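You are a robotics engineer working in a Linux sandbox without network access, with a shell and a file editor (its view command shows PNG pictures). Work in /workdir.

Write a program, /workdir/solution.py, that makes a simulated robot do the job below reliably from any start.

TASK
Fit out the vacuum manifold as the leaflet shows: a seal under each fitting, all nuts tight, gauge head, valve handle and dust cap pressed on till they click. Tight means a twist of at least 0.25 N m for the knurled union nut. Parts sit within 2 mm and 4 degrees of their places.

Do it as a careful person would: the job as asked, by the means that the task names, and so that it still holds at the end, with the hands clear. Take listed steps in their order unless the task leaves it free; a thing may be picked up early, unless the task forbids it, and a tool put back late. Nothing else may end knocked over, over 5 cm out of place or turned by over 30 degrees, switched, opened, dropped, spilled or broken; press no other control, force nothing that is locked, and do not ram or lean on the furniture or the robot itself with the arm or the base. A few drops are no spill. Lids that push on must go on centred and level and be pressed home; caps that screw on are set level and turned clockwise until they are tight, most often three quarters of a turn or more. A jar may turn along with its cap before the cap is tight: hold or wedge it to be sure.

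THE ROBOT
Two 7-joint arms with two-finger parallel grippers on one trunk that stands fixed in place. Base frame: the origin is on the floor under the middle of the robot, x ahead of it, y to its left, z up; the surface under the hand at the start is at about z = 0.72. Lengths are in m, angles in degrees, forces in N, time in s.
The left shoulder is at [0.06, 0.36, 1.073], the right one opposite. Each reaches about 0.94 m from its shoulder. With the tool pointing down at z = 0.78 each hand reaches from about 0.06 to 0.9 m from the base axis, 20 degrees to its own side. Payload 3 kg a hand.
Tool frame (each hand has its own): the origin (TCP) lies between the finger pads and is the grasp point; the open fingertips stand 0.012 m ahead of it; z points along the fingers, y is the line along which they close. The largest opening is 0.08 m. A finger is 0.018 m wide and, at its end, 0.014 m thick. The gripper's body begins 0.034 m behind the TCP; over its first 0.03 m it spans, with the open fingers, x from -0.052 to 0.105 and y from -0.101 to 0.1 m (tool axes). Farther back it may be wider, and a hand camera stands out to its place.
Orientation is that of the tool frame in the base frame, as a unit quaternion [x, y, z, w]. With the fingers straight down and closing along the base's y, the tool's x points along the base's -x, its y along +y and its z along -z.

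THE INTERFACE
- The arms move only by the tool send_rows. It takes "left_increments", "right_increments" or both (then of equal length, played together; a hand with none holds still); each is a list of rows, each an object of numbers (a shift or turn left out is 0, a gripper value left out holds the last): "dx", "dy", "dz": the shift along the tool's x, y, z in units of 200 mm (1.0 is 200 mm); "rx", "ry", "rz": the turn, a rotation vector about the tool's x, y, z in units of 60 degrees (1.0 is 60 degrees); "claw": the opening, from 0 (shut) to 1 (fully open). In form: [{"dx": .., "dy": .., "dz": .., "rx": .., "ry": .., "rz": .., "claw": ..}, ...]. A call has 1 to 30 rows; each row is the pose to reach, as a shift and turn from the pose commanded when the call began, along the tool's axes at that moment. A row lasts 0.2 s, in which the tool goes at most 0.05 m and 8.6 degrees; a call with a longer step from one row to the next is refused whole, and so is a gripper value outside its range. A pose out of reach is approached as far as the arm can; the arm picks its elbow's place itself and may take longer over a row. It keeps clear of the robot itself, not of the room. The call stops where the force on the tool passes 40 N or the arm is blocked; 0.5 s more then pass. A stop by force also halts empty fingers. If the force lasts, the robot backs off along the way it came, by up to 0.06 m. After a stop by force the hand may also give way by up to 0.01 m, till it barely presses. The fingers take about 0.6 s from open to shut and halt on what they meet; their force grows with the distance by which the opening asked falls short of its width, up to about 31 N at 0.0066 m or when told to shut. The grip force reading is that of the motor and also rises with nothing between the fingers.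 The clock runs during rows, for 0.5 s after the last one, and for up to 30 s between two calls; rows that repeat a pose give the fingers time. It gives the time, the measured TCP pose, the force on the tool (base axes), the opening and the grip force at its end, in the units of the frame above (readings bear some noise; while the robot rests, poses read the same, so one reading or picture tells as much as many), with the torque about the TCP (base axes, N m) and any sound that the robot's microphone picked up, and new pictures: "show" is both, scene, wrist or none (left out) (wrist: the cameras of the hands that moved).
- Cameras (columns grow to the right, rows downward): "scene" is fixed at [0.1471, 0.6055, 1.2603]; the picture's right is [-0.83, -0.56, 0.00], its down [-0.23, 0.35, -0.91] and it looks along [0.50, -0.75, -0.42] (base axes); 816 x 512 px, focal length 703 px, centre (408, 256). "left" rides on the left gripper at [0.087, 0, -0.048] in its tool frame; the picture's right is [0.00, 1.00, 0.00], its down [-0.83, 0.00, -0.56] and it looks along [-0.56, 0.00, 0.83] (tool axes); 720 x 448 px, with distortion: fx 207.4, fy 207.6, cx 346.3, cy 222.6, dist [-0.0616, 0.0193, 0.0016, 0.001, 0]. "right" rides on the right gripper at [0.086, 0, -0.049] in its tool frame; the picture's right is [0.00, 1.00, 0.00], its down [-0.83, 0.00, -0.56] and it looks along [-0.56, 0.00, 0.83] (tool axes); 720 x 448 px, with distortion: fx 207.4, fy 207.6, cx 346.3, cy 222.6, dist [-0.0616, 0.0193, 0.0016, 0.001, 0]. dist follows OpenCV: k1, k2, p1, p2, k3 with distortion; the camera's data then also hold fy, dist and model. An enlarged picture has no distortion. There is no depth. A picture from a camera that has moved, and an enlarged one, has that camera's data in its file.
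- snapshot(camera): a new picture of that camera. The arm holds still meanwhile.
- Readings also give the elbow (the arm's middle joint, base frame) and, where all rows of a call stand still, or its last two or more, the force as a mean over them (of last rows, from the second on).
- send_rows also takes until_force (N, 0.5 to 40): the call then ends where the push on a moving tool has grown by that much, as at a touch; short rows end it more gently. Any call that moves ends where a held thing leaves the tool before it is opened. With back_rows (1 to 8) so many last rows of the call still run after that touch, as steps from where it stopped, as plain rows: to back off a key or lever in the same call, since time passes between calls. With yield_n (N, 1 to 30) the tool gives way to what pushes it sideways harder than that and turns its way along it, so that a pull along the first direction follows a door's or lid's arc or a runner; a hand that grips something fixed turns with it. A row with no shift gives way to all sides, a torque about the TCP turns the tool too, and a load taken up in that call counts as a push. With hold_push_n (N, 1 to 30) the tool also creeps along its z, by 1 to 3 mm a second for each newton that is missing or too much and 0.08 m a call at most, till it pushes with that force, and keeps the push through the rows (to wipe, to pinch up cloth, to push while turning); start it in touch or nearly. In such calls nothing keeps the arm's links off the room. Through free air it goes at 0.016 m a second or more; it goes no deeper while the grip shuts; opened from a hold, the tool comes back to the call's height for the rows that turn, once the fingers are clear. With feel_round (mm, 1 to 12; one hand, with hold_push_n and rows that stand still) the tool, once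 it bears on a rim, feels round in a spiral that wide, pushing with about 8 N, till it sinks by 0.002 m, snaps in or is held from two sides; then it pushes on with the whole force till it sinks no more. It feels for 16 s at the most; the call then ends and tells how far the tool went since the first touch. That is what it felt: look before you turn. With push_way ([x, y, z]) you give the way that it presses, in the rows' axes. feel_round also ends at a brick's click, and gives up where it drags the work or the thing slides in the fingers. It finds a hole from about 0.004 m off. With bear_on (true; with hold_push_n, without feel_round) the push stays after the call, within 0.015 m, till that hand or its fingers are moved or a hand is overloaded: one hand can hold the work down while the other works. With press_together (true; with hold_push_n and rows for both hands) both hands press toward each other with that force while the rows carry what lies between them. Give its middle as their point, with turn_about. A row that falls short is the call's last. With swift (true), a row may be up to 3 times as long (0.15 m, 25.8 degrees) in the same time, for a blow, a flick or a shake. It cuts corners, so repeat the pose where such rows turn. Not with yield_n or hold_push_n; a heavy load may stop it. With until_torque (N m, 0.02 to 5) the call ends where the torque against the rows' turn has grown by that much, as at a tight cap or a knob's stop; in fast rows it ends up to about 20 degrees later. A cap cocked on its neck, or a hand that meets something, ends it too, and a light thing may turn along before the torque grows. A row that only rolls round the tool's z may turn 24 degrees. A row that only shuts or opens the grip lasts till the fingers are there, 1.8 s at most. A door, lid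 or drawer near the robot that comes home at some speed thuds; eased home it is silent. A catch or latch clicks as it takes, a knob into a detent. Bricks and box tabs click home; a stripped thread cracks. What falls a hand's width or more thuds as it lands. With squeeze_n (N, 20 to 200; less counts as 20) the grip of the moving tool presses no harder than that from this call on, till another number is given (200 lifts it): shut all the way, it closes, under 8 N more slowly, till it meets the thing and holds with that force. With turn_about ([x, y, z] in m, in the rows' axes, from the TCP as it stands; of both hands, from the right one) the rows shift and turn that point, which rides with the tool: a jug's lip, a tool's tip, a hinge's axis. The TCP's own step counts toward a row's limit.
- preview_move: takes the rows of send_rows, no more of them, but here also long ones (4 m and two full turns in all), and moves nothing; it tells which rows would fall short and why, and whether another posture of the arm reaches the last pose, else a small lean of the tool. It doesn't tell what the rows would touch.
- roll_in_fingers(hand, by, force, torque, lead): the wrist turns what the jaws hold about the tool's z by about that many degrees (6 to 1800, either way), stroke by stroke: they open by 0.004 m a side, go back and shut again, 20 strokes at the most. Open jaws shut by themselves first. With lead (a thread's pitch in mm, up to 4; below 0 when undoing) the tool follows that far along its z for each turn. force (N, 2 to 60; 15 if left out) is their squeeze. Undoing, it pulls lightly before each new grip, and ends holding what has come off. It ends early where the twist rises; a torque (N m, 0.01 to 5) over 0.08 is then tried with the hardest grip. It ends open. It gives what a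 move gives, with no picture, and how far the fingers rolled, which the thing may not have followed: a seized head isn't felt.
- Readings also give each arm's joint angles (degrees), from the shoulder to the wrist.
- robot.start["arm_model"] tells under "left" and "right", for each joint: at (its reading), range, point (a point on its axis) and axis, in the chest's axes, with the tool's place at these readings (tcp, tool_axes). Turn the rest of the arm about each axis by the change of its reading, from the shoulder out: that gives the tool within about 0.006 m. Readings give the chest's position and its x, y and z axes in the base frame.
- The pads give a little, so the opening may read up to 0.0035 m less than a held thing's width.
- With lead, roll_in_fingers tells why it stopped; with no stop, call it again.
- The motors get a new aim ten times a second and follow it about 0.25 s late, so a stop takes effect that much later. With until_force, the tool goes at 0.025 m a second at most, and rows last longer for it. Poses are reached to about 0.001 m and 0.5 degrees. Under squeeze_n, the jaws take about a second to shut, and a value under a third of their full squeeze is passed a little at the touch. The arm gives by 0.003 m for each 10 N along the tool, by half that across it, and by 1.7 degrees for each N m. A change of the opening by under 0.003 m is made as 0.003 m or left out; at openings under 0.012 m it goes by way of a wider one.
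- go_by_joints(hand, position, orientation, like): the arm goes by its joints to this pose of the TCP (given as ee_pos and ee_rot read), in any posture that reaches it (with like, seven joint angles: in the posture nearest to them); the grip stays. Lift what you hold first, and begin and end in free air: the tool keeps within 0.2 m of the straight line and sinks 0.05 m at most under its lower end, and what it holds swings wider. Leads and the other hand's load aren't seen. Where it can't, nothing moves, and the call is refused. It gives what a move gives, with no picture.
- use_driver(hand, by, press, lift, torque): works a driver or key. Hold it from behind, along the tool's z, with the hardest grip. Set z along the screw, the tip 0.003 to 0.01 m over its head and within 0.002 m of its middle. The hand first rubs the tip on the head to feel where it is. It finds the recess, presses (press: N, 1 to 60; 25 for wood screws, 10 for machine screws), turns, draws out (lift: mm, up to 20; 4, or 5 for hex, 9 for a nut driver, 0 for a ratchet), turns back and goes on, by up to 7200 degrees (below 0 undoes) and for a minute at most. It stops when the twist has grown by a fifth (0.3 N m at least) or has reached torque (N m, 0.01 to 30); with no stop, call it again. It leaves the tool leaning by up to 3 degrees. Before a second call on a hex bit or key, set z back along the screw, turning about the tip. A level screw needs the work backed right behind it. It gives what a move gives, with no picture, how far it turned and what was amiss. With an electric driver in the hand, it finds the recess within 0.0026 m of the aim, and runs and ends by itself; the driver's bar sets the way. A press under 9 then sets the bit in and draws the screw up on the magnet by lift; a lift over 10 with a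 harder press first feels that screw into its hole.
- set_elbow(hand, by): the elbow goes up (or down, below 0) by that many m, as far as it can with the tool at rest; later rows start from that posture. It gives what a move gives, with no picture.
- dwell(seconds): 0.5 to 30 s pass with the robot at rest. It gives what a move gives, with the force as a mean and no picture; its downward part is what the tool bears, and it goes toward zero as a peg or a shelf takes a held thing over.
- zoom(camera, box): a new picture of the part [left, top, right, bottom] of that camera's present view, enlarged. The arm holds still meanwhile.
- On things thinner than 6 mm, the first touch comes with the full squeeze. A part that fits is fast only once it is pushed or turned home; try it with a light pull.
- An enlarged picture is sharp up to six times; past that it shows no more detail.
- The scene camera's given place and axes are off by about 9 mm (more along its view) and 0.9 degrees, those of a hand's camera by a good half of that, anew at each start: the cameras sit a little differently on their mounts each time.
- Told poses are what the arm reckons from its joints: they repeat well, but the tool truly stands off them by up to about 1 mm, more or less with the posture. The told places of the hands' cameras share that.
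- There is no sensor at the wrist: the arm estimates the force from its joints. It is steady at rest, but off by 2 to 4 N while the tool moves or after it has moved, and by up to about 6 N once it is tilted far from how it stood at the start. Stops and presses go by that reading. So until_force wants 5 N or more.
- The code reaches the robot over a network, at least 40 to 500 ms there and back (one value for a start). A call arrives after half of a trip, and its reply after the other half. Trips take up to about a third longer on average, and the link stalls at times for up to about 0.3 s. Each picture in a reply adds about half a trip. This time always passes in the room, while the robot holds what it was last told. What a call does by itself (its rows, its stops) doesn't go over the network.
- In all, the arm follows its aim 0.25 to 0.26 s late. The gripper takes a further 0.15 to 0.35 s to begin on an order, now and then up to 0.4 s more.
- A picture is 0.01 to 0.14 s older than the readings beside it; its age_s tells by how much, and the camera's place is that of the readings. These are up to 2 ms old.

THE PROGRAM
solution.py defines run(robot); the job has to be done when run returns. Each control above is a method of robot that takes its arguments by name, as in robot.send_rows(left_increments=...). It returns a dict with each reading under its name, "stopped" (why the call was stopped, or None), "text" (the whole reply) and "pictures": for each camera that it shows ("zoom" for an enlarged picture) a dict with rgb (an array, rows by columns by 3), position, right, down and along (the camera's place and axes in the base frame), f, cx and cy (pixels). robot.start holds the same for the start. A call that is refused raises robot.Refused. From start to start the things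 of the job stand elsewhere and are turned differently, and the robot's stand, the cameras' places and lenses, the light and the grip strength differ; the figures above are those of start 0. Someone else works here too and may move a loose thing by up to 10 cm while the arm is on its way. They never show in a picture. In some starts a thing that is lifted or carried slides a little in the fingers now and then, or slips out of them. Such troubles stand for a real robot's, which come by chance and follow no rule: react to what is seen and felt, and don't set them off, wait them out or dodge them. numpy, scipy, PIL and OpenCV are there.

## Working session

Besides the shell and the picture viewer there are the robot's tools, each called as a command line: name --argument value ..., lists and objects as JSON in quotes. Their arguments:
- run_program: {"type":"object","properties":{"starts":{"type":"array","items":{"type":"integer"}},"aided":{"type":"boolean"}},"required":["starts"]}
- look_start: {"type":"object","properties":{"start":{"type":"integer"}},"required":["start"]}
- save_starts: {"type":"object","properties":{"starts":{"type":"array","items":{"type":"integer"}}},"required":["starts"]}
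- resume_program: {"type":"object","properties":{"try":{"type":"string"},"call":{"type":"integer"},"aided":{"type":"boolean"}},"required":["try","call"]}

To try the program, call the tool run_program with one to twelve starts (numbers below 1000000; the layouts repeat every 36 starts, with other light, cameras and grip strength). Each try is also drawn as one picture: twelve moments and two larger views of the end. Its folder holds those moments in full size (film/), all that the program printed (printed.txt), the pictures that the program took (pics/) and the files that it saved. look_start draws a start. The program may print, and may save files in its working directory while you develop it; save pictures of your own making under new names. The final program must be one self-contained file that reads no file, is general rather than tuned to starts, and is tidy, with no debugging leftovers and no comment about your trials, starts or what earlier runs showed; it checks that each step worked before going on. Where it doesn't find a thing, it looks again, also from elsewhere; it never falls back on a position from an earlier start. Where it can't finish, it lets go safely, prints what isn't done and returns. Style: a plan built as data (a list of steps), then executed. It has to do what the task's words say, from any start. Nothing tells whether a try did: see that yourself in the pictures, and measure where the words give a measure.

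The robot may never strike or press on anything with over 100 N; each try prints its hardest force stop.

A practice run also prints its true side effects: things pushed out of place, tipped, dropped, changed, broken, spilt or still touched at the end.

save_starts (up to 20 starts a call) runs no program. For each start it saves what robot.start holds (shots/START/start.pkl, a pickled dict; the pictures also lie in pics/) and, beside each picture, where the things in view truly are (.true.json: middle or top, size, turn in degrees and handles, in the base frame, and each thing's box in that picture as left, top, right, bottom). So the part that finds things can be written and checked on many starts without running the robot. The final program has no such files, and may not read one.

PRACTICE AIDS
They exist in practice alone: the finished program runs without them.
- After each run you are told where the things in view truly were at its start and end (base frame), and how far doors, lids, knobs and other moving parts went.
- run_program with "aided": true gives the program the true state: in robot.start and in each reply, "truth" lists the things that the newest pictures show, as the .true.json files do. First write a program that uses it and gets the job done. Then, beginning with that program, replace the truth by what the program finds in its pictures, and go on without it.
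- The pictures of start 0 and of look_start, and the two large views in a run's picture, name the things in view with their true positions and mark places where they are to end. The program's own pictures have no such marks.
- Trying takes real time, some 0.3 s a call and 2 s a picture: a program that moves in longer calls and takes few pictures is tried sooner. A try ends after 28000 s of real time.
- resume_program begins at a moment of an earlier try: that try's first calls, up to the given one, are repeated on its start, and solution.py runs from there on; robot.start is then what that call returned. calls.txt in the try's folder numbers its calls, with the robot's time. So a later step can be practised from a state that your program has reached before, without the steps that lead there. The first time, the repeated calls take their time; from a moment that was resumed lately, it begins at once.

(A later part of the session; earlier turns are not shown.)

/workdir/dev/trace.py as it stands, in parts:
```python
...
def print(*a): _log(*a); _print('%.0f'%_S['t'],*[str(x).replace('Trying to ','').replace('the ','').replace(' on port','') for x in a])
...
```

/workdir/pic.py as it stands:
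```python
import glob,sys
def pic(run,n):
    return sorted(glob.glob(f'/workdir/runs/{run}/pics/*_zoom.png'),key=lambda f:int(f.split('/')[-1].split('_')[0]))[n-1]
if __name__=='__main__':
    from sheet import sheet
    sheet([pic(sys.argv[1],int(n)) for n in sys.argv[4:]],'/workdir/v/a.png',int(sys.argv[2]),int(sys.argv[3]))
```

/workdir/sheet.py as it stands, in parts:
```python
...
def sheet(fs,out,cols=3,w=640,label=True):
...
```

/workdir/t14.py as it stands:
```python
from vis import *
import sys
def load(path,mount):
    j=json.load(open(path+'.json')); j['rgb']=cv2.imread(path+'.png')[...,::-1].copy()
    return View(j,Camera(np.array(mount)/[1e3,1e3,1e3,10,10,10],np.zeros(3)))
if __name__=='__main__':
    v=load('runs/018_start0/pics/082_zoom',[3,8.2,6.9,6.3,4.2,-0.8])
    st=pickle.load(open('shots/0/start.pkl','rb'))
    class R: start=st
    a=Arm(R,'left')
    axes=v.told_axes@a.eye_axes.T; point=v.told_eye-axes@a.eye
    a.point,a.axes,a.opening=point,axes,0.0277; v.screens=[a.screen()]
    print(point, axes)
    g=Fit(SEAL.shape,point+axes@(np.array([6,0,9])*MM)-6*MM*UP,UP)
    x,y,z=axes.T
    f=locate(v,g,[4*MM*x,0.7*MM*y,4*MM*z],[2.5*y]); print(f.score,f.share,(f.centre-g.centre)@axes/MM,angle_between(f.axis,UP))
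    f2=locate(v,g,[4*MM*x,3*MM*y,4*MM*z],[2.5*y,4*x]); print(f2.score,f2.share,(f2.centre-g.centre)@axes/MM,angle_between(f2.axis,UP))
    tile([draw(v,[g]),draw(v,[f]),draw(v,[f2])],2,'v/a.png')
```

```bash
cd /workdir && sed -n 1,300p src/g_job.py
```

```text
# ---------------------------------------------------------------- the job

TILES = [np.array([x, y, TABLE]) for y, xs in ((-0.5, (0.45, 0.65, 0.87)), (-0.19, (0.87, 0.65, 0.45)), (0.12, (0.45, 0.65, 0.87)))
         for x in xs]
TALLEST = 55 * MM  # of the loose parts
TIGHT = 0.33       # N m; what the task asks, and a margin
RUN_DOWN = 800     # degrees that a nut turns at least before it can be tight
NUDGES = 1.2 * MM * np.array([0 * UP, 0 * UP, LEFT, -LEFT, AHEAD, -AHEAD])  # of the aim, while a part does not go on


class Job:
    def __init__(self, robot):
        self.arms = self.right, self.left = Arm(robot, "right"), Arm(robot, "left")
        self.bench = self.table = None
        self.suspect = None  # where a part was last lost
        self.whim = 0.0      # grows with each failure of a step, so that it is tried another way

    # Getting about

    def overhead(self):
        """What to keep above on the way: all that is known, and any loose part that may have been put elsewhere."""
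        known = self.bench.relief().widened(HEADROOM).heights if self.bench else np.full(Relief.SIZE, TABLE + 0.2)
        return Relief(np.maximum(known, TABLE + TALLEST + 0.05 * self.whim))

    def park(self, arm):
        if np.linalg.norm(arm.pose.point - arm.home.point) > 0.02:
            arm.go_home(self.overhead())

    def ready(self, arm):
        """Clear the other arm out of the way, and bring this one into a good posture."""
        self.park(self.left if arm is self.right else self.right)
        if arm.wound:
            self.park(arm)

    def reaches(self, arm, *poses):
        self.ready(arm)
        return arm.reaches(*poses)

    def approach(self, arm, pose, opening=None):
        self.ready(arm)
        arm.travel(pose, self.overhead(), opening)

    def bring(self, arm, pose, opening=None):
        self.approach(arm, pose, opening)
        if arm.wound:
            self.approach(arm, pose, opening)
        if np.linalg.norm(arm.point - pose.point) > 15 * MM:
            raise Trouble(f"the {arm.side} arm falls short")

    def bring_over(self, arm, point, height, turn):
        """Bring a hand's camera to where it sees a point well."""
        yaw = turn + (arm.heading(point) if turn % 180 else 0)
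        pose = arm.within_reach(Pose(point + height * UP - 0.025 * bearing(yaw), yaw), 0.02)
        self.approach(arm, pose.raised(max(0.0, HEADROOM - self.overhead().gap(arm.points(pose, FULL_OPENING)))), FULL_OPENING)

    def outlook(self, arm, pose, hover, own, points):
        """The least height over a pose, from hover on, at which nothing but some parts hides the points from the hand's camera."""
        screen, eye = self.bench.relief(own, strange=0).widened(3 * MM).screen, pose.point + pose.axes @ arm.eye
        return min(hover + np.arange(0, 0.13, 0.01), key=lambda height: max(screen(points, eye + height * UP).mean(), 0.2) + height)

    def overlook(self, spots, turn=0, height=0.33):
        """Pictures of the table round the spots, from high up."""
        views = []
        for spot in spots:
            arm = self.left if spot[1] > 0.05 else self.right
            self.bring_over(arm, spot, height, -turn * arm.sign)
            views.append(arm.look(spot, height + 0.07))
        return views

    # Finding things

    def survey(self):
        """Find the manifold, learn how the cameras sit, and find the parts."""
        views = self.overlook([tile + self.whim * np.array([-0.1, 0.1, 0]) for tile in TILES])
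        for arm in self.arms:
            arm.camera.table = np.median([view.logs(1.0)[::4, ::4] for view in views if view.camera is arm.camera], axis=(0, 1, 2))
        ports = find_ports([view for view in views if view.camera is self.right.camera])
        if ports is None:
            raise Trouble("the manifold is not to be seen")
        self.bench = Bench(ports, views)
        for arm, pair in ((self.left, ports[:2]), (self.right, ports[1:3])):
            close = []
            for height, turn in ((0.17, 1), (0.09, -70), (0.09, 1), (0.09, 70)):
                self.bring_over(arm, pair.mean(axis=0), height, turn)
                close.append(arm.look(pair.mean(axis=0), 0.13))
            ports = calibrate(close, ports)
        for view in views:
            view.remount(view.camera.mount)
        self.bench = Bench(ports, views)
        for again in (False, False, True):
            more = self.overlook(TILES, 180) if again and self.bench.missing() else []
            identify(self.bench, views + more, upright=True)
        self.bench.note_strangers(views)
        self.table = Delaunay([point[:2] for point in (*TILES, *(part.fit.base for part in self.bench.loose()))])

    def search(self):
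        """Look for what is missing: round the place where it was lost, then all over, each from two sides."""
        near = [] if self.suspect is None else [self.suspect]
        for port, top in enumerate(self.bench.ports):
            if near and apart(top, self.suspect) < 0.06:
                self.take_stock(port)
        views = []
        for spots, turn in ((near, 0), (near, 180), (TILES, 0), (TILES, 180)):
            if spots and self.bench.missing():
                fresh = self.overlook(spots, turn, 0.24 if self.whim else 0.33)
                self.recheck(fresh)
                identify(self.bench, fresh, plainly=True)
                views += fresh
        identify(self.bench, views, upright=True, plainly=True, among_strangers=True)
        identify(self.bench, views)
        if self.bench.missing():
            self.bench.mistaken.clear()
        self.suspect = None

    def recheck(self, views):
        """Forget the places of loose parts that the pictures no longer show there. Gives those places."""
        left = []
        for part in self.bench.loose():
            showing = [view for view in views if view.shows(part.fit.centre, 30)]
            screens = showing and [self.bench.relief([part], strange=0).screen]
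            fits = [locate(view, part.fit, level(4 * MM), screens=screens) for view in showing]
            if fits and max(fit.share for fit in fits) > 0.6 and best(fits).score < 0.75 * part.kind.sure:
                left.append(part.fit.base)
                part.fit = None
        return left

    def glance(self, part):
        """Look from above at a part and those round it, and find any that have been moved. Tells whether the part is there."""
        views = self.overlook([np.array([*part.fit.base[:2], TABLE])], height=0.24)
        left = self.recheck(views)
        if left:
            identify(self.bench, views, plainly=True)
            self.suspect = np.array([*left[0][:2], TABLE])
            self.search()
        return bool(part.fit)

    def inspect(self, arm, part):
        """Look closely at a loose part."""
        shape, old = part.kind.shape, part.fit
        view = arm.look(old.centre, max(2 * shape.radius, shape.height) + 30 * MM)
        screens = [self.bench.relief([part], strange=0).screen]
        ways, turns = [*level(10 * MM), 2.5 * MM * UP], [10 * UP] if old.leans else []
        fit = locate(view, old, ways, turns, screens)
        if part.kind.lying == 90:
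            fit = unless(fit, locate(view, old.turned(-old.axis), ways, turns, screens))
        fit = unless(fit, locate(view, fit, [*level(2 * MM), 3 * MM * UP], 5 * np.array(across(fit.axis)), screens))
        if fit.score < part.kind.sure + 0.2 * (part.kind.likeness(view.tint(fit, screens)) < 0.2):
            raise self.bench.doubt(part, f"the {part.kind.name} is not where it was")
        part.fit = fit

    def measure_load(self, arm):
        """See how the held part sits in the fingers."""
        shape, (x, y, z) = arm.held.shape, arm.axes.T
        guess = arm.held.carried(arm.point, arm.axes)
        view = arm.look(guess.centre, np.hypot(2 * shape.radius, shape.height) + 12 * MM)
        near, far = [4 * MM * x, 0.7 * MM * y, 4 * MM * z], [12 * MM * x, MM * y, 12 * MM * z]
        fit = unless(locate(view, guess, near, [2.5 * y]), locate(view, guess, near, [2.5 * y, 4 * x]))
        for turn in (0, -12, 12, -24, 24):
            if fit.score < 1.3 * arm.load.kind.sure:
                fit = best([fit, locate(view, guess.turned(spin(turn * y) @ guess.axis), far, [4 * y, 4 * x])])
        if fit.score < 0.85 * arm.load.kind.sure:
            raise Trouble(f"the {arm.load.kind.name} is not to be made out in the fingers")
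        arm.held = fit.within(arm.point, arm.axes)
        return fit

    def confirm(self, arm, port):
        """See that the topmost part on a port sits where it should. If not, it counts as loose or lost."""
        stack = self.bench.stacks[port]
        part = stack.pop()
        seat = part.fit
        view = arm.look(seat.centre, np.hypot(2 * seat.shape.radius, seat.shape.height) + 20 * MM)
        screens = [self.bench.pile(port).screen, self.bench.relief([*stack, part], strange=0).screen]
        fit = unless(locate(view, seat, [*level(1.5 * MM), 5 * MM * UP], [2.5 * AHEAD, 2.5 * LEFT], screens),
                     locate(view, seat, [*level(5 * MM), 4 * MM * UP], [6 * AHEAD, 6 * LEFT], screens))
        believed = part.kind.sure + 0.05
        if fit.score < believed:
            fit = locate(view, replace(seat, base=seat.base + 6 * MM * UP), [*level(5 * MM), 9 * MM * UP], [11 * AHEAD, 11 * LEFT], screens)
        high = fit.centre[2] - seat.centre[2]
        if fit.score < believed or high < -(3 + part.kind.sinks) * MM:
            part.fit, part.fast = None, False
            raise Lost(f"the {part.kind.name} is not on port {LABELS[port]}", seat.base)
        if apart(fit.centre, seat.centre) > 4 * MM or high > 2.5 * MM or angle_between(fit.axis, UP) > 4:
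            part.fit, part.fast = fit, False
            raise Trouble(f"the {part.kind.name} sits askew on port {LABELS[port]}")
        stack.append(part)

    def take_stock(self, port):
        """See, from the top down, what is left of a port's pile. A missing part that comes next may have landed on it."""
        stack = self.bench.stacks[port]
        for part in self.bench.missing():
            if self.bench.wants(part.kind, port):
                part.fit = self.bench.seat(part.kind, port)
                stack.append(part)
                break
        while not stack[-1].fast:
            top = stack[-1]
            self.bring_over(self.right, top.fit.base, top.fit.shape.height + 0.05, 0)
            with contextlib.suppress(Trouble):
                self.confirm(self.right, port)
            if top.fit:
                break

    # Carrying things

    def room_at(self, part, strange):
        own = [part] + [other for stack in self.bench.stacks for other in stack if apart(other.fit.base, part.fit.base) < 0.02]
        return Room(self.bench.relief(own, strange), [other.fit for other in own], self.whim)

    def room_on(self, port, coming, leaving=()):
        stack = self.bench.stacks[port]
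        return Room(self.bench.relief([*stack, *leaving]), [part.fit for part in stack] + coming, self.whim)

    def free_spot(self, near, roomy=False, leaving=()):
        """A spot of the table in easy reach of both hands, with room round it; a roomy one has room for a hand that leans low."""
        grid = Relief.grid(5).astype(float)
        taken = self.bench.relief(leaving).heights[::5, ::5] > TABLE + MM
        room = cv2.distanceTransform((~taken).astype(np.uint8), cv2.DIST_L2, 5) * 5 * MM
        strain = sum(np.maximum(np.abs(apart(grid, arm.shoulder) - 0.58) - 0.17, 0) for arm in self.arms)
        cramp = np.maximum(0.14 + 0.1 * roomy - (grid - self.bench.ports[0]) @ self.bench.front, 0)
        worth = np.minimum(room, 0.08 + 0.05 * roomy) - (strain + cramp) / (1 + 3 * roomy) - (self.table.find_simplex(grid[..., :2]) < 0)
        worth -= 0.05 * apart(grid, near + self.whim * bearing(1000 * self.whim))
        return grid[np.unravel_index(worth.argmax(), worth.shape)]

    def aside(self, part):
        """An ending that puts a part down on a free spot. It is the dearer the more often that was done."""
        fallen = part.fit.axis[2] < 0.7
        spot, room = self.free_spot(part.fit.base, fallen, [part]), Room(self.bench.relief([part]), whim=self.whim)

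        def ending(arm, held):
            give = room.setting_down(arm, part.kind, held, spot, fallen)
            return give and replace(give, cost=give.cost + 2 * DETOUR_COST * part.detours)
        return ending

    def cost_of_taking(self, part, without=(), more=()):
        """What the best grasp of a loose part costs, if some parts are gone and some more are there."""
        room = Room(self.bench.relief([part, *without], LOW_STRANGE, more), [part.fit], self.whim)
        ways = carries(self.arms, part, room, [lambda arm, held: Choice(0, arm, None, 0)])
        return ways[0][0] if ways else min((take.cost for take in clutches(self.arms, part, room)), default=np.inf)

    def shut_off(self, part):
        """Whether a loose part will be much harder to take when the manifold is fitted out as far as its layer."""
        if (part.fit.base - self.bench.ports[0]) @ self.bench.front > 0.12 or part.fit.centre[2] > PORT_TOP or part.detours > 2:
            return False
        layers = 1 + max(kinds.index(part.kind) for kinds in PILES if part.kind in kinds)
        full = [self.bench.seat(kind, port) for port, kinds in enumerate(PILES) for kind in kinds[:layers]]
        return any(self.cost_of_taking(part, gone, full) > self.cost_of_taking(part, gone) + DETOUR_COST
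                   for gone in ([], self.bench.loose()))

    def plan_carry(self, part, endings):
        """How to take a part and how to be rid of it. None if no hand gets at it."""
        for strange in (STRANGE, LOW_STRANGE, 0)[:3 if self.whim else 2]:
            for _, take, give in carries(self.arms, part, self.room_at(part, strange), endings)[:12]:
                if self.reaches(take.arm, take.pose.raised(0.1), take.pose, give.pose):
                    return take, give
        return None

    def pick(self, part, take):
        arm, planned = take.arm, part.fit
        skin = planned.shape.surface(planned.base, planned.axis)
        hover = skin[:, 2].max() + 12 * MM - arm.points(take.pose, take.opening)[:, 2].min()
        upper = skin[skin[:, 2] > planned.centre[2]][::20]
        self.bring(arm, take.pose.raised(self.outlook(arm, take.pose, hover, [part], upper)), take.opening)
        self.inspect(arm, part)
        if np.linalg.norm(part.fit.centre - planned.centre) > 4 * MM or angle_between(part.fit.axis, planned.axis) > 10:
            raise Trouble(f"the {part.kind.name} lies otherwise than it seemed")
        pose = take.pose.shifted(part.fit.centre - planned.centre)
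        piles = Relief(fits=[other.fit for stack in self.bench.stacks for other in stack])  # which the shut fingers must not pinch
        pose = pose.raised(np.clip(1.5 * MM - piles.gap(arm.points(pose, (part.kind.width - 2) * MM)), 0, 2 * MM))
        arm.aim(pose.raised(hover), 2 * MM)
        arm.take_stand()
        arm.feel(pose, 10)
        if arm.point[2] > pose.point[2] + 2.5 * MM:
            raise Trouble(f"something is in the way of the {part.kind.name}")
        arm.aim(pose, 0.8 * MM)
        arm.grip()
        arm.held, part.fit = centred(part.fit.within(arm.point, arm.axes)), None
        if take.square and not -6 < arm.opening / MM - part.kind.width < 4:
            arm.release(take.opening)
            raise Lost(f"the fingers did not close on the {part.kind.name}", pose.point)
        arm.load = part
        arm.follow([pose.raised(8 * MM)])

    def set_down(self, give):
        arm, part = give.arm, give.arm.load
        self.bring(arm, give.pose.raised(25 * MM))
        arm.feel(give.pose.raised(-6 * MM), 7, 2 * MM)
        arm.release(give.opening)
        part.fit, part.detours = give.rest, part.detours + 1
        arm.follow([arm.pose.raised(20 * MM)])

    def line_up(self, arm, give, room, pile, rise, screen):
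        """Look at the held part and at the pile that it goes on, and give the pose that has its base so high over the pile's."""
        kind, hover = arm.load.kind, arm.pose.point[2] - give.pose.point[2]
        seat = Fit(kind.shape, pile.base + rise * UP, UP)
        for _ in range(3):
            held = self.measure_load(arm)
            view = arm.look(pile.base + max(0.0, pile.shape.height - 22 * MM) * UP, pile.shape.height + 40 * MM)
            seen = locate(view, pile, level(3 * MM), screens=[held.screen, screen])
```

```bash
cd /workdir && sed -n 300,570p src/g_job.py
```

```text
            seen = locate(view, pile, level(3 * MM), screens=[held.screen, screen])
            if seen.score < 0.18:
                raise Lost(f"what the {kind.name} goes on is not as it was left", pile.base)
            before, give = give, (room.seating(arm, kind, centred(arm.held), seat, 4 * MM, yaws=[give.pose.yaw])
                                  or room.seating(arm, kind, centred(arm.held), seat, 4 * MM))
            if not give:
                raise Trouble(f"the {kind.name} has shifted too far in the fingers")
            give.pose = give.pose.shifted(seen.base - pile.base - arm.held.base[1] * give.pose.axes[:, 1])
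            if abs(give.pose.lean - before.pose.lean) + abs(give.pose.yaw - before.pose.yaw) < 5:
                break
            self.bring(arm, give.pose.raised(hover))
        return give

    def lower(self, arm, give, room, under, pile, rise):
        """Lower the held part onto a pile of parts, till its base is so high over the pile's."""
        shape, screen = arm.held.shape, self.bench.relief(under, strange=0).screen
        hover = pile.shape.height - rise + 12 * MM
        rim = pile.base + pile.shape.height * UP + 12 * MM * bearing(np.arange(0, 360, 30))
        outlook = self.outlook(arm, give.pose, hover, under, rim)
        self.bring(arm, give.pose.raised(outlook))
        for nudge in NUDGES:
            give = self.line_up(arm, give, room, pile, rise, screen)
            give.pose = give.pose.shifted(spin(give.pose.yaw * UP) @ nudge)
            engaged = shape.meets(pile.shape) - rise - give.short
            arm.follow([give.pose.raised(hover - 5 * MM)])
            arm.take_stand()
            if not arm.feel(give.pose.raised(engaged + 2.5 * MM), 9):
                arm.aim(give.pose.raised(engaged + 2.5 * MM))
                arm.feel(give.pose.raised(0 if give.short else -4 * MM), 9, 2.5 * MM)
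            propped = -Relief(fits=[pile]).gap(arm.points(give.pose, arm.opening))  # where the fingertips come down on the pile
            if arm.point[2] - give.pose.point[2] < max(min(0.8 * engaged, 4 * MM), propped + 2.5 * MM):
                return give
            arm.follow([give.pose.raised(outlook)])
        raise Lost(f"the {arm.load.kind.name} does not go on", pile.base)

    def mount(self, give, port):
        """Set the held part on a port."""
        arm, stack, pile = give.arm, self.bench.stacks[port], self.bench.pile(port)
        part, seat = arm.load, self.bench.seat(arm.load.kind, port)
        if apart(arm.point, seat.base) > 0.15:
            self.bring(arm, give.pose.shifted(0.08 * self.bench.front + (pile.shape.height + 12 * MM) * UP))
        arm.clicked = False
        give = self.lower(arm, give, self.room_on(port, [seat]), stack, pile, part.kind.seat * MM)
        arm.release(give.opening)
        part.fast, part.turned = arm.clicked, 0.0
        part.fit = self.bench.seat(part.kind, port, part.fast)
        stack.append(part)
        arm.follow([give.pose.raised(25 * MM)])
        self.confirm(arm, port)

    def move(self, part, port=None):
        """Carry a part to a port, or to a better place from which to do so. Tells whether a hand got at it."""
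        if not part.fit or not self.glance(part):
            return False
        endings = [self.aside(part)]
        if port is not None and self.bench.wants(part.kind, port):
            seat = self.bench.seat(part.kind, port)
            room = self.room_on(port, [seat], [part])
            endings.append(lambda arm, held: room.seating(arm, part.kind, held, seat))
        take, give = self.plan_carry(part, endings) or (None, None)
        if take:
            self.pick(part, take)
            if give.rest:
                self.set_down(give)
            else:
                self.mount(give, port)
        return bool(take)

    def draw_out(self, seal):
        """Stand the sensor tube on a free spot; then, with the tube set on it, slide a seal to where a hand gets at it."""
        tube = next((part for part in self.bench.loose() if part.kind is SENSOR), None)
        if not tube or not seal.fit:
            return False
        if not tube.detours or tube.fit.axis[2] < 0.9:
            return self.move(tube)
        relief, rise = self.bench.relief([seal, tube]), (SENSOR.seat - SEAL.seat) * MM
        room, seat = Room(relief, whim=self.whim), Fit(SENSOR.shape, seal.fit.base + rise * UP, UP)
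        for track in tracks(self.arms, self.bench.relief([seal]), seal)[:8]:
            way = self.plan_carry(tube, [lambda arm, held: room.seating(arm, SENSOR, held, seat, 0, track=track)])
            if way:
                take, give = way
                arm = take.arm
                self.pick(tube, take)
                self.lower(arm, give, room, [seal], seal.fit, rise)
                start = replace(arm.pose, point=arm.point + 0.5 * MM * UP)
                arm.follow([start])
                arm.feel(start.shifted(track[-1]), 12)
                seal.fit = Fit(SEAL.shape, seal.fit.base + (arm.point - start.point) * [1, 1, 0], UP)
                arm.follow([arm.pose.raised(20 * MM)])
                self.measure_load(arm)
                self.put_away(arm)
                return True
        return False

    def fish_out(self, part):
        """Take a fallen part any way that the fingers fit round it, and lay it on a free spot. Tells whether a hand got at it."""
        spot, room = self.free_spot(part.fit.base, True, [part]), Room(self.bench.relief([part]), whim=self.whim)
        for take in clutches(self.arms, part, self.room_at(part, LOW_STRANGE))[:12]:
            give = room.pose_for(take.arm, take.held, np.array([*spot[:2], part.fit.centre[2]]), take.pose.lean, take.opening - 10 * MM)
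            if give and self.reaches(take.arm, take.pose.raised(0.1), take.pose, give.pose):
                self.pick(part, take)
                self.suspect = spot
                self.set_down(give)
                return True
        return False

    def make_room(self, part):
        """Get a part out of a tight place, or take away a neighbour that keeps the hands from it. Tells whether anything was done."""
        if not part.fit:
            return False
        if self.fish_out(part):
            return True
        near = [other for other in self.bench.loose() if other is not part and apart(other.fit.base, part.fit.base) < 0.2]
        near.sort(key=lambda other: apart(other.fit.base, part.fit.base) + 0.1 * other.detours)
        if near and self.cost_of_taking(part, near) < np.inf:
            last = next(k for k in range(len(near)) if self.cost_of_taking(part, near[:k + 1]) < np.inf)
            if any(map(self.move, near[last::-1])):
                return True
        return part.kind is SEAL and (self.draw_out(part) or any(map(self.move, near)))

    def put_away(self, arm):
        """Put what a hand holds down on a free spot."""
        spot = self.free_spot(arm.point)
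        give = Room(self.bench.relief(), whim=self.whim).setting_down(arm, arm.load.kind, arm.held, spot, True)
        if not (give and self.reaches(arm, give.pose)):
            give, self.suspect = Choice(0, arm, Pose(spot + 25 * MM * UP), FULL_OPENING), spot
        self.set_down(give)

    # The steps

    def clear_way(self):
        """Bring forward the parts that would be shut off by what is on the manifold when their turn comes."""
        for part in 3 * self.bench.loose():
            if part.fit and part.fit is not part.checked:
                if not (self.shut_off(part) and (self.move(part) or self.make_room(part))):
                    part.checked = part.fit

    def set_on(self, kind, port):
        if self.suspect is not None or not any(part.kind is kind for part in self.bench.loose()):
            self.search()
        self.clear_way()
        if not self.bench.wants(kind, port):
            return
        parts = sorted((part for part in self.bench.loose() if part.kind is kind), key=lambda part: -part.fit.base @ self.bench.along)
        parts = [part for part in parts if apart(part.fit.centre, self.bench.ports[port]) < 0.02] or parts
        if not parts:
            raise Trouble(f"no {kind.name} is to be seen")
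        if not any(self.move(part, port) for part in parts) and all(part.fit for part in parts):
            part = max(parts, key=lambda part: part.fit.score)
            if not self.make_room(part) and part.fit:
                raise self.bench.doubt(part, f"no hand gets at the {kind.name}")

    def tighten(self, kind, port):
        """Turn a nut clockwise, stroke by stroke, till it takes the twist that makes it tight."""
        nut, seat = self.bench.fitted(kind, port), self.bench.seat(kind, port, True)
        room = Room(self.bench.relief(self.bench.stacks[port]), whim=self.whim)
        ways = sweeps(self.arms, room, seat, PORT_TOP + self.bench.pile(port).shape.height)
        arm, run = next(((arm, run) for arm, run in ways if self.reaches(arm, run[0], run[len(run) // 2], run[-1])), (None, None))
        if not arm:
            raise Trouble(f"no hand can turn the nut on port {LABELS[port]}")
        wrench = Wrench(arm, run, (kind.width + 10) * MM)
        self.bring(arm, run[0].raised(12 * MM), wrench.opening)
        arm.aim(run[0].raised(12 * MM), MM)
        arm.feel(run[0], 12)
        if arm.point[2] > run[0].point[2] + 3 * MM:
            raise Trouble(f"something is in the way of the nut on port {LABELS[port]}")
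        limit, proofs = nut.turned + 2 * RUN_DOWN, 0
        while not nut.fast and nut.turned < limit:
            firm, turned = wrench.stroke()
            nut.turned += max(turned, 30)
            proofs = proofs + 1 if (firm or nut.turned > 1.4 * RUN_DOWN) and wrench.strain() > TIGHT else 0
            nut.fast = proofs >= (1 if nut.turned > RUN_DOWN else 3)
        nut.fit = seat
        arm.follow([arm.pose.raised(20 * MM)])
        self.confirm(arm, port)
        if not nut.fast:
            raise Trouble(f"the nut on port {LABELS[port]} does not get tight")

    def press(self, kind, port):
        """Press a top down with the shut fingertips till it clicks."""
        part = self.bench.fitted(kind, port)
        room, choices = self.room_on(port, []), []
        for arm, lean in itertools.product(self.arms, LEANS[:8]):
            axis = UP @ Pose(UP, 0, lean).axes
            held = Fit(kind.shape, np.array([9 * np.sign(lean), 0, 12]) * MM - (kind.shape.height + 3 * MM) * axis, axis)
            choices.append(room.pose_for(arm, held, part.fit.centre, lean, 0.0))
        push = cheapest(choices)
        if not push:
            raise Trouble(f"no hand can press the {kind.name}")
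        arm = push.arm
        self.bring(arm, push.pose.raised(10 * MM), 0.0)
        arm.aim(push.pose, MM)
        arm.clicked = False
        arm.feel(push.pose.raised(-0.036), 37 if self.whim else 33, 1.3 * MM)
        if arm.clicked:
            part.fit, part.fast = self.bench.seat(kind, port, True), True
        arm.follow([push.pose.raised(20 * MM)], 0.05)
        if not part.fast:
            self.confirm(arm, port)
            raise Trouble(f"the {kind.name} did not click")

    def recover(self):
        """Empty the hands."""
        for arm in self.arms:
            arm.come_free()
            if arm.load:
                self.put_away(arm)

    def retire(self):
        for arm in self.arms:
            self.park(arm)


# ---------------------------------------------------------------- the plan

@dataclass(eq=False)
class Step:
    text: str
    action: callable
    kind: Kind = None
    port: int = None
    tried: bool = False

    def done(self, job):
        if self.kind is None:
            return self.tried
        part = job.bench and job.bench.fitted(self.kind, self.port)
        return bool(part) and (part.fast or self.action is Job.set_on)

    def do(self, job):
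        self.action(job, *(() if self.kind is None else (self.kind, self.port)))
        self.tried = True


def plan():
    """The leaflet's steps: the seals, the fittings, the nuts, the tops."""
    steps = [Step("find the manifold and the parts", Job.survey), Step("clear the way", Job.clear_way)]
    for layer, finish in enumerate((None, None, ("tighten", Job.tighten), ("press home", Job.press))):
        for port, pile in enumerate(PILES):
            if layer < len(pile):
                what = f"the {pile[layer].name} on port {LABELS[port]}"
                steps.append(Step(f"set {what}", Job.set_on, pile[layer], port))
                if finish:
                    steps.append(Step(f"{finish[0]} {what}", finish[1], pile[layer], port))
    return steps


def run(robot):
    job, steps, tries, failures = Job(robot), plan(), Counter(), Counter()

    def attempt(text, *actions):
        try:
            for action in actions:
                action(job)
        except (Trouble, robot.Refused) as trouble:
            failures[text] += 1
            job.suspect = getattr(trouble, "near", job.suspect)
            print(f"Trying to {text}: {trouble}.")

    while (step := next((step for step in steps if not step.done(job)), None)) and tries[step] < 12:
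        job.whim = 0.2 * max(0, failures[step.text] - 1, tries[step] - 4)
        tries[step] += 1
        attempt(step.text, Job.recover, step.do)
    for _ in range(2):
        attempt("take the hands clear", Job.recover, Job.retire)
    undone = [step.text for step in steps if not step.done(job)]
    print("Not done: " + "; ".join(undone) + "." if undone else "The manifold is fitted out.")
```

```bash
cd /workdir && cat runs/036_start119/printed.txt runs/036_start126/printed.txt; cat sheet.py; ls runs/036_start117/film; python3 - <<'E'
import glob
fs=sorted(glob.glob('/workdir/runs/036_start117/pics/*_zoom.png'),key=lambda f:int(f.split('/')[-1].split('_')[0]))
for i,f in enumerate(fs[:36],1): print(i,f.split('/')[-1],end='; ')
E
python3 pic.py 036_start117 3 520 18 19 20 21 22 28 29 30 31
```

```text
Trying to set the gauge head on port GAUGE: the gauge head sits askew on port GAUGE.
Trying to set the gauge head on port GAUGE: the gauge head sits askew on port GAUGE.
Trying to set the gauge head on port GAUGE: the gauge head sits askew on port GAUGE.
The manifold is fitted out.
Trying to set the gauge head on port GAUGE: the gauge head sits askew on port GAUGE.
The manifold is fitted out.
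import cv2, numpy as np, sys
def sheet(fs,out,cols=3,w=640,label=True):
    ims=[]
    for f in fs:
        im=cv2.imread(f) if isinstance(f,str) else f
        h=int(w*450/720)
        im=cv2.resize(im,(w,h),interpolation=cv2.INTER_AREA)
        if label and isinstance(f,str): cv2.putText(im,f.split('/')[-1][:-4],(5,20),0,0.6,(0,255,255),2)
        ims.append(im)
    while len(ims)%cols: ims.append(np.zeros_like(ims[0]))
    cv2.imwrite(out,np.vstack([np.hstack(ims[i:i+cols]) for i in range(0,len(ims),cols)]))
if __name__=='__main__':
    sheet(sys.argv[4:],sys.argv[1],int(sys.argv[2]),int(sys.argv[3]))
00_0s.png
01_52s.png
02_121s.png
03_199s.png
04_289s.png
05_456s.png
06_633s.png
07_918s.png
08_1077s.png
09_1329s.png
10_1565s.png
11_1882s.png
1 005_zoom.png; 2 008_zoom.png; 3 010_zoom.png; 4 013_zoom.png; 5 015_zoom.png; 6 018_zoom.png; 7 023_zoom.png; 8 026_zoom.png; 9 028_zoom.png; 10 031_zoom.png; 11 035_zoom.png; 12 037_zoom.png; 13 040_zoom.png; 14 046_zoom.png; 15 048_zoom.png; 16 051_zoom.png; 17 053_zoom.png; 18 059_zoom.png; 19 062_zoom.png; 20 072_zoom.png; 21 075_zoom.png; 22 081_zoom.png; 23 083_zoom.png; 24 086_zoom.png; 25 088_zoom.png; 26 090_zoom.png; 27 093_zoom.png; 28 096_zoom.png; 29 099_zoom.png; 30 102_zoom.png; 31 106_zoom.png; 32 108_zoom.png; 33 112_zoom.png; 34 114_zoom.png; 35 116_zoom.png; 36 119_zoom.png; 
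```

View /workdir/v/a.png

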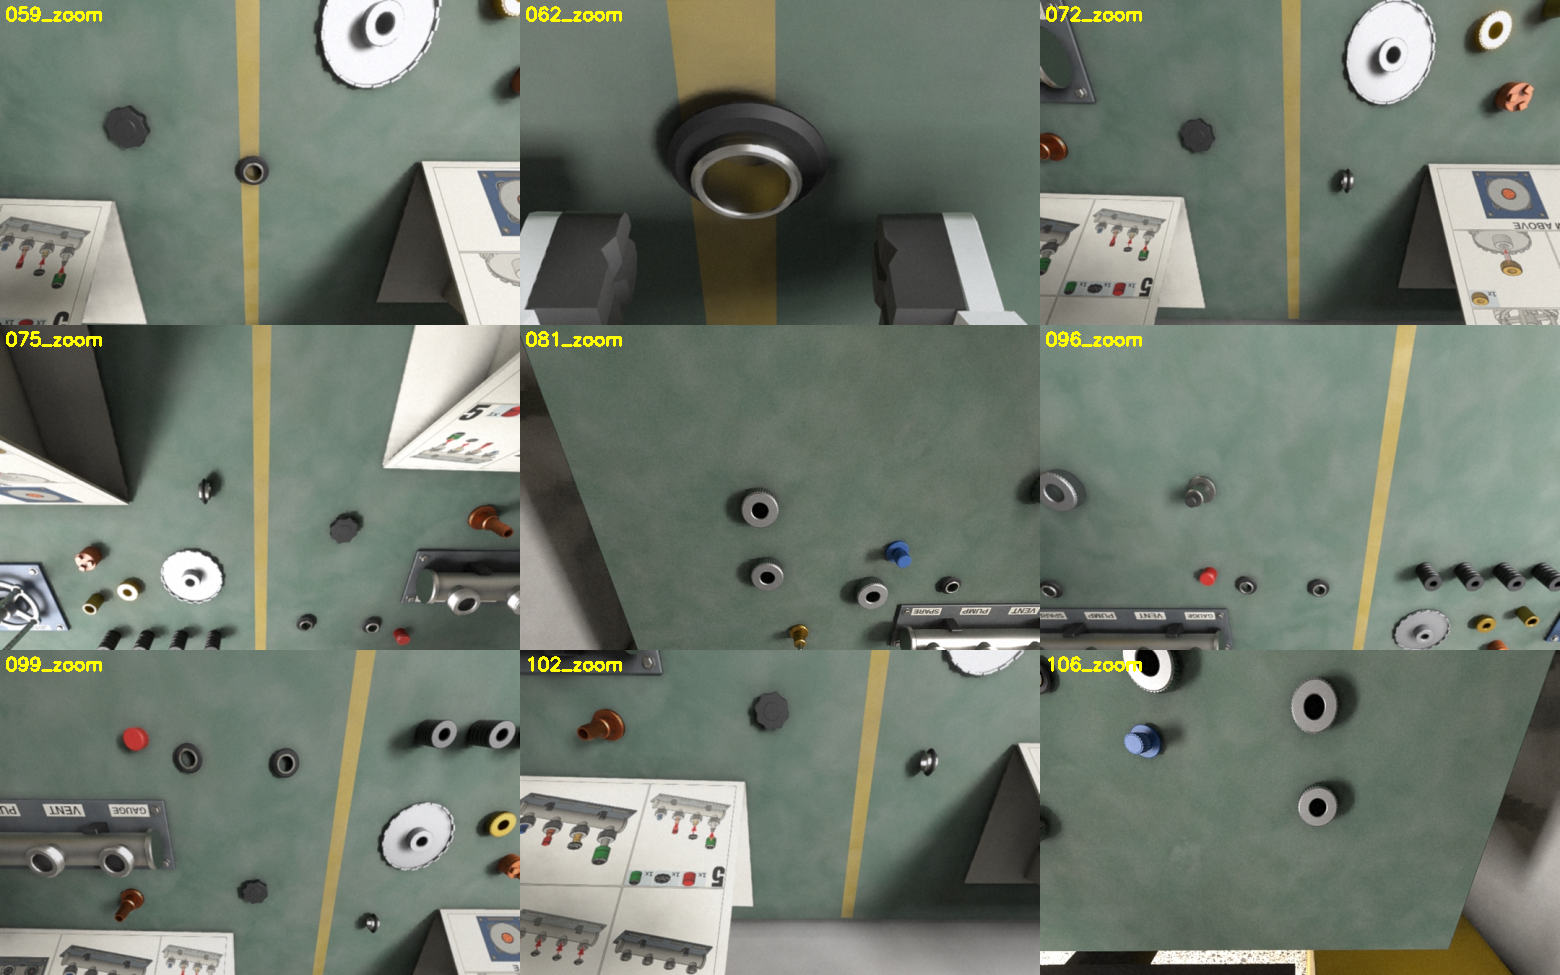

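```bash
cd /workdir && python3 - <<'E'
import glob
for r in ('036_start119','036_start126'):
    fs=sorted(glob.glob(f'/workdir/runs/{r}/pics/*_zoom.png'),key=lambda f:int(f.split('/')[-1].split('_')[0]))
    print(r,len(fs))
E
python3 - <<'E'
import glob,sys
sys.path.insert(0,'/workdir')
from sheet import sheet
fs=sorted(glob.glob(f'/workdir/runs/036_start119/pics/*_zoom.png'),key=lambda f:int(f.split('/')[-1].split('_')[0]))
sheet(fs[-36:-8],'/workdir/v/a.png',4,420)
E
```

```text
036_start119 134
036_start126 101
```

View /workdir/v/a.png

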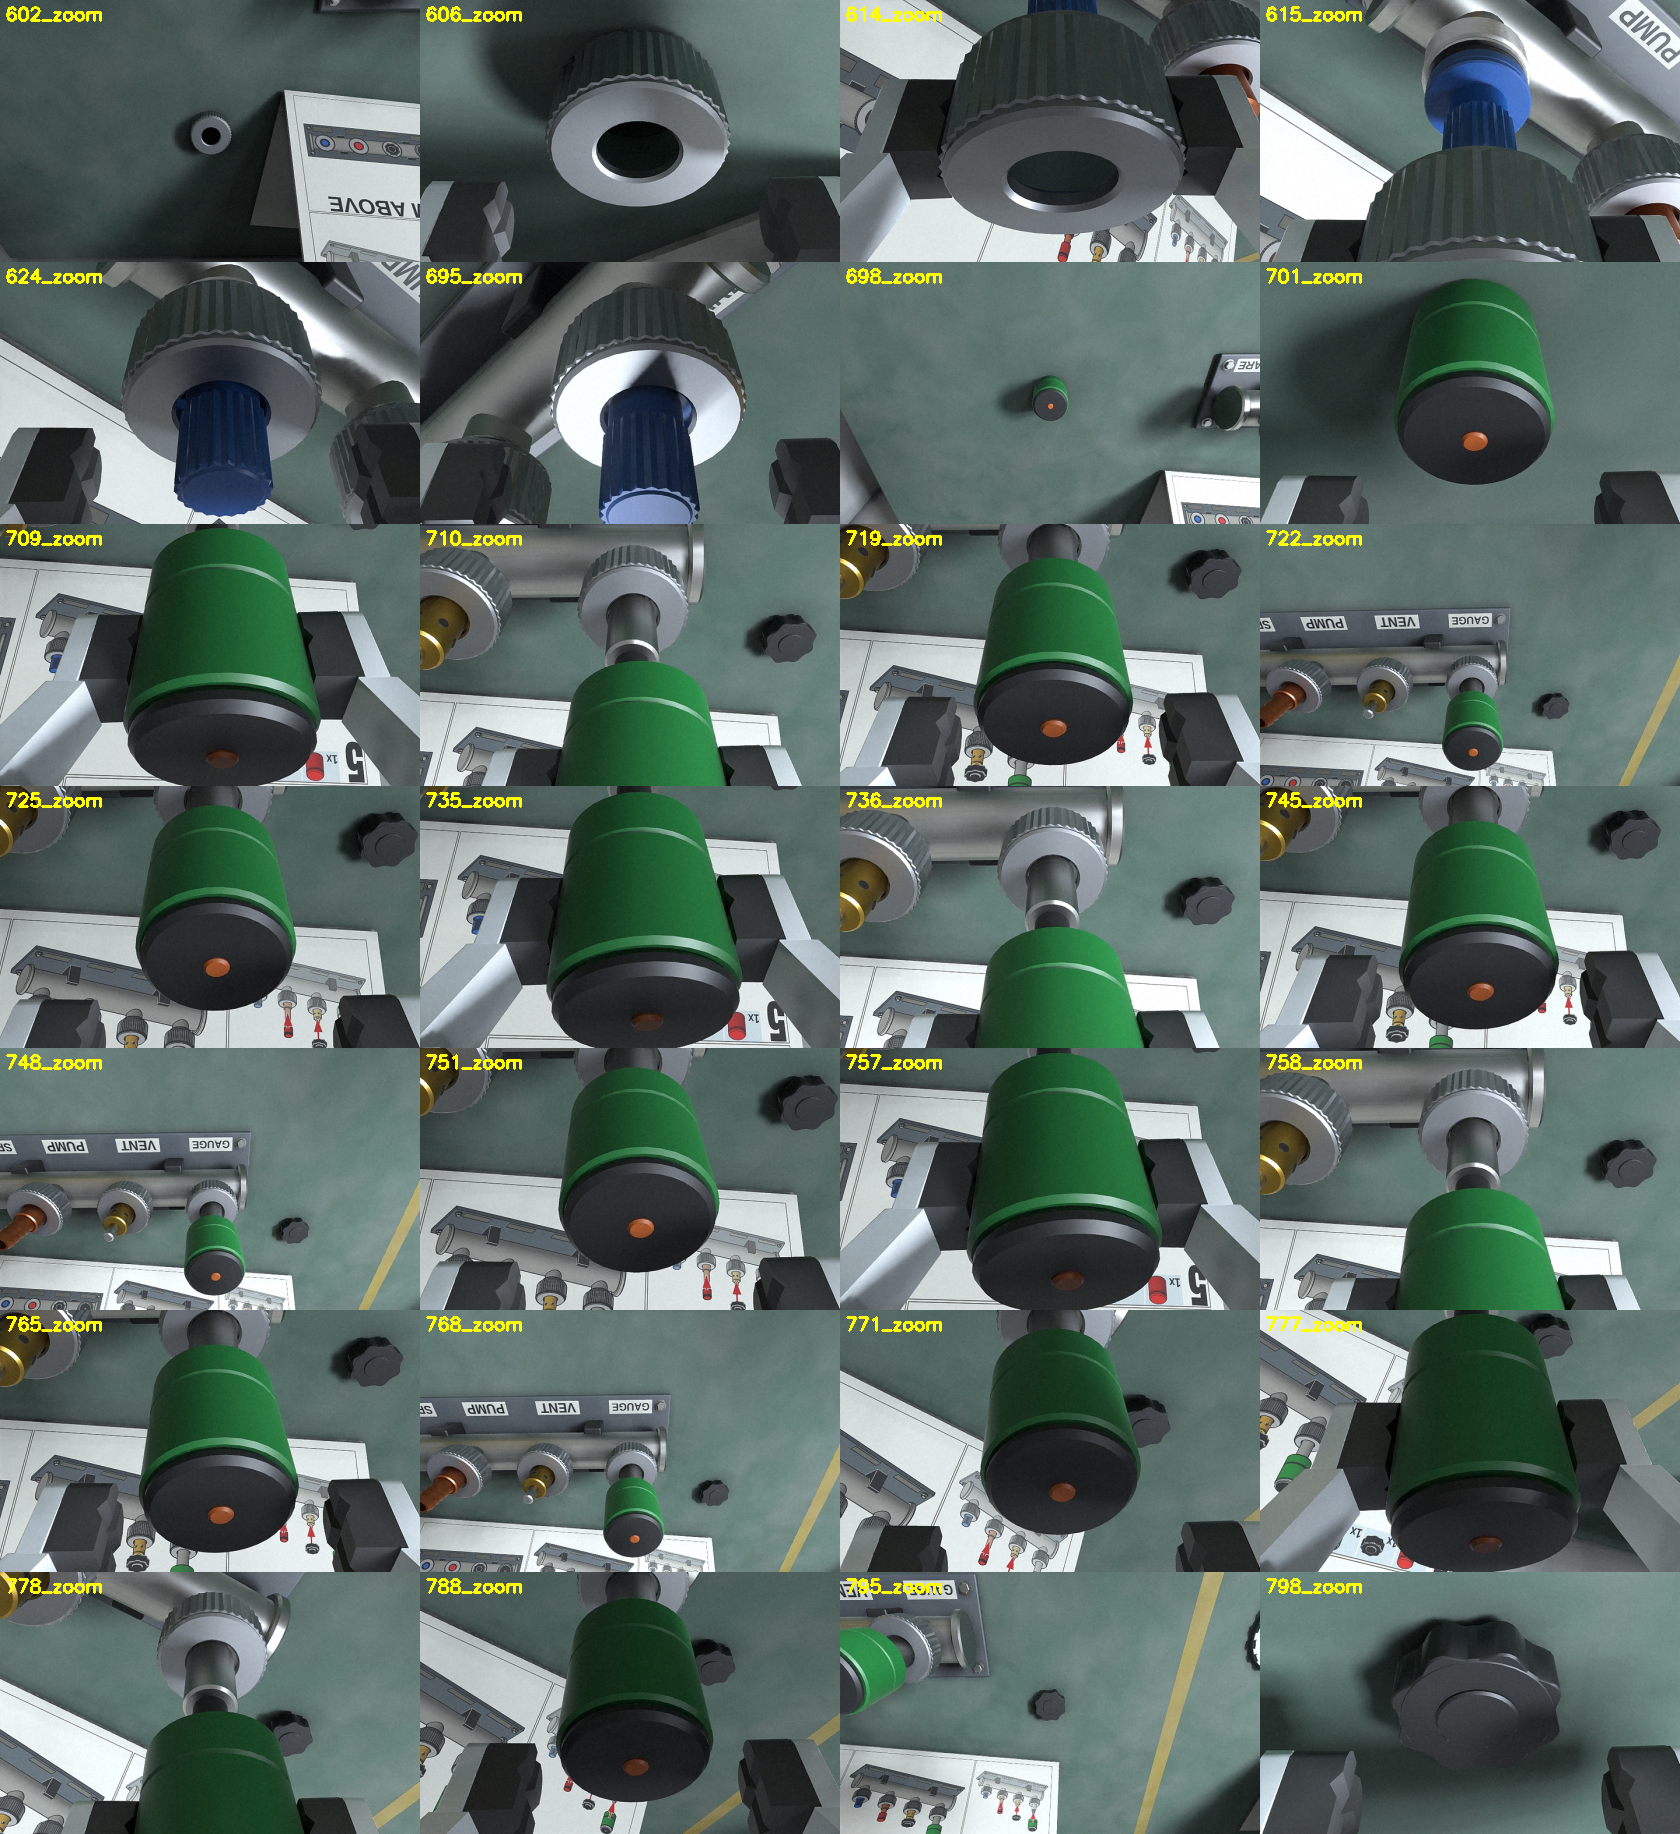

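```bash
cd /workdir && cat t18.py; echo ------; cat t36.py; echo ------; cat mk.sh; echo -----; ls *.py | tr '\n' ' '; cat runs/036_start119/pics/719_zoom.json; cat lg.sh
```

```text
# offline: identify lying parts in recorded pictures, and plan their recovery
from t12 import *
from t14 import load
from pic import pic
def bench_of(run):
    B=pickle.load(open(f'runs/{run}/bench.pkl','rb')); i=int(run.split('start')[1]); j=Job(FakeRobot(i%36 if i%36 in (0,) else 0)); Bench.note_leaflets=lambda s,v:None
    b=j.bench=Bench(B['P'],[]); b.fixed=B['fixed']; _,lb,st,_=cv2.connectedComponentsWithStats(B['strange'].astype(np.uint8)); b.strange=B['strange']&(st[lb,4]>625)
    for n,base,ax,sc in B['parts']:
        p=next(p for p in b.missing() if p.kind.name==n); p.fit=Fit(p.kind.shape,base,ax,sc)
    j.table=Delaunay([p[:2] for p in (*b.ports,*(q.fit.base for q in b.loose()))])
    l=[x for x in open(f'runs/{run}/trace.txt') if ' survey [' in x][0]
    ms=[np.array([float(v) for v in s.split('])')[0].split(',')]) for s in l.split('array([')[1:]]
    return j,ms
def table(run,ns): return np.median([load(pic(run,n)[:-4],np.zeros(6)).logs(1.0)[::4,::4] for n in ns],axis=(0,1,2))
if __name__=='__main__':
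  ims=[]
  for run,kind,ns,side in (('019_start19',VALVE,(49,50,52,53),0),('019_start21',SENSOR,(44,49,50),1)):
    j,ms=bench_of(run); b=j.bench; tb=table(run,range(1,7) if side==0 else range(7,10))
    part=next(p for p in b.parts if p.kind is kind)
    for n in ns:
        v=load(pic(run,n)[:-4],ms[side]); v.camera.table=tb; part.fit=None; t=time.time()
        identify(b,[v],plainly=True); print(run,n,part.fit and (part.fit.centre,part.fit.axis,round(part.fit.score,2)),'%.1fs'%(time.time()-t))
        if part.fit:
            ims.append(draw(v,[part.fit],2,(300,300)))
            t=time.time(); w=j.plan_carry(part,[j.aside(part)]); print('   ',w and (desc(w[0]),desc(w[1]),w[1].rest.axis,upright_lean(w[0].held),w[0].held.centre),'%.1fs'%(time.time()-t))
  tile(ims,4,'v/a.png')
------
# in-hand fit with roll
from t18 import *
import re,glob
st=pickle.load(open('shots/0/start.pkl','rb'))
class R: start=st
KN={k.name:k for k in STOCK}
def old(view,guess,x,y,z,kind):
    fit = locate(view, guess, [4 * MM * x, 0.7 * MM * y, 4 * MM * z], [2.5 * y])
    for turn in (0, -12, 12, -24, 24):
        if fit.score < 1.3 * kind.sure:
            fit = best([fit, locate(view, guess.turned(spin(turn * y) @ guess.axis), [12 * MM * x, MM * y, 12 * MM * z], [4 * y])])
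    return fit
def new(view,guess,x,y,z,kind):
    fit = unless(*(locate(view, guess, [4 * MM * x, 0.7 * MM * y, 4 * MM * z], turns) for turns in ([2.5 * y], [2.5 * y, 4 * x])))
    for turn in (0, -12, 12, -24, 24):
        if fit.score < 1.3 * kind.sure:
            fit = best([fit, locate(view, guess.turned(spin(turn * y) @ guess.axis), [12 * MM * x, MM * y, 12 * MM * z], [4 * y, 4 * x])])
    return fit
for run in sys.argv[1:]:
    L=open(f'runs/{run}/trace.txt').read().split('\n')
    l=[x for x in L if ' survey [' in x][0]
    ms=[np.array([float(v) for v in s.split('])')[0].split(',')]) for s in l.split('array([')[1:]]
    c=None
    for ln in L:
        m=re.search(r' carry ([a-z ]+) \[.*ax \[\s*0\.\s+0\.\s+1\.\] ([lr]) y\S+ l(\S+) c.* held \[([^\]]*)\]',ln)
        if ' carry ' in ln: c=m
        m=re.search(r'load #(\d+) ([\d.]+) .* err \[([^\]]*)\] tilt (\d+)',ln)
        if m and c:
            kind=KN[c.group(1)]; side=c.group(2)=='l'; a=Arm(R,'left' if side else 'right'); v=load(pic(run,int(m.group(1)))[:-4],ms[side])
            axes=v.told_axes@a.eye_axes.T; point=v.told_eye-axes@a.eye
            a.point,a.axes,a.opening=point,axes,(kind.width-1)*MM; v.screens=[a.screen()]
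            ax=axes@(UP@Pose(UP,0,float(c.group(3))).axes); cen=point+axes@(np.array([float(q) for q in c.group(4).split()])*MM)
            g=Fit(kind.shape,cen-kind.shape.middle*ax,ax)
            pa=pic(run,int(m.group(1)))[:-4]; jj=json.load(open(pa+'.json')); jj['rgb']=cv2.imread(pa+'.png')[...,::-1].copy()
            v=View(jj,v.camera,v.screens,min(1.0,np.linalg.norm(cen-v.told_eye)/jj['f']/FINEST_PIXEL)); t=time.time()
            f0=old(v,g,*axes.T,kind); t1=time.time(); f1=new(v,g,*axes.T,kind); err=np.array([float(q) for q in m.group(3).split()])
            d=(f1.centre-f0.centre)/MM
            if np.linalg.norm(d)>0.5 or int(m.group(4))>2: print(run,m.group(1),kind.name,ln.split('moved')[1].split('turn')[0],((f0.centre-g.centre)@axes/MM).round(1),((f1.centre-g.centre)@axes/MM).round(1),'logged',m.group(2),'tilt',m.group(4),'old %.2f'%f0.score,err,'new %.2f'%f1.score,(err+d).round(1),'roll %.1f'%np.degrees(f1.axis@axes[:,1]),'%.1fs %.1fs'%(t1-t,time.time()-t1),flush=True)
            c=None
------
#!/bin/sh
cd /workdir; cat src/*.py > solution.py; for f in "$@"; do cat dev/$f.py >> solution.py; done; python3 -m py_compile solution.py
-----
bv.py e1.py ed.py grid.py pic.py sheet.py solution.py st.py t1.py t10.py t11.py t12.py t13.py t14.py t15.py t16.py t17.py t18.py t19.py t2.py t20.py t21.py t22.py t23.py t24.py t25.py t26.py t27.py t28.py t29.py t3.py t30.py t31.py t32.py t33.py t34.py t35.py t36.py t37.py t4.py t5.py t6.py t7.py t8.py t9.py tab.py truth.py vis.py {"position": [0.589, -0.1305, 0.9498], "right": [-0.003, 1.0, -0.0027], "down": [0.8281, 0.004, 0.5605], "along": [0.5605, -0.0006, -0.8281], "f": 653.5, "cx": 368.4, "cy": 84.0, "age_s": 0.031}#!/bin/sh
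cut -c1-210 "$1"/trace.txt | sed "s/stopped in row \([0-9]*\) ([a-z]* hand): the force on the tool changed by as much.*/TOUCH \1/; s/stopped in row \([0-9]*\) ([a-z]* hand): the torque grew.*/TORQUE \1/; s/\['until_[a-z]*'\]//; s/\[\]//; s/  */ /g; s/\[ /[/g; s/array//g"
```

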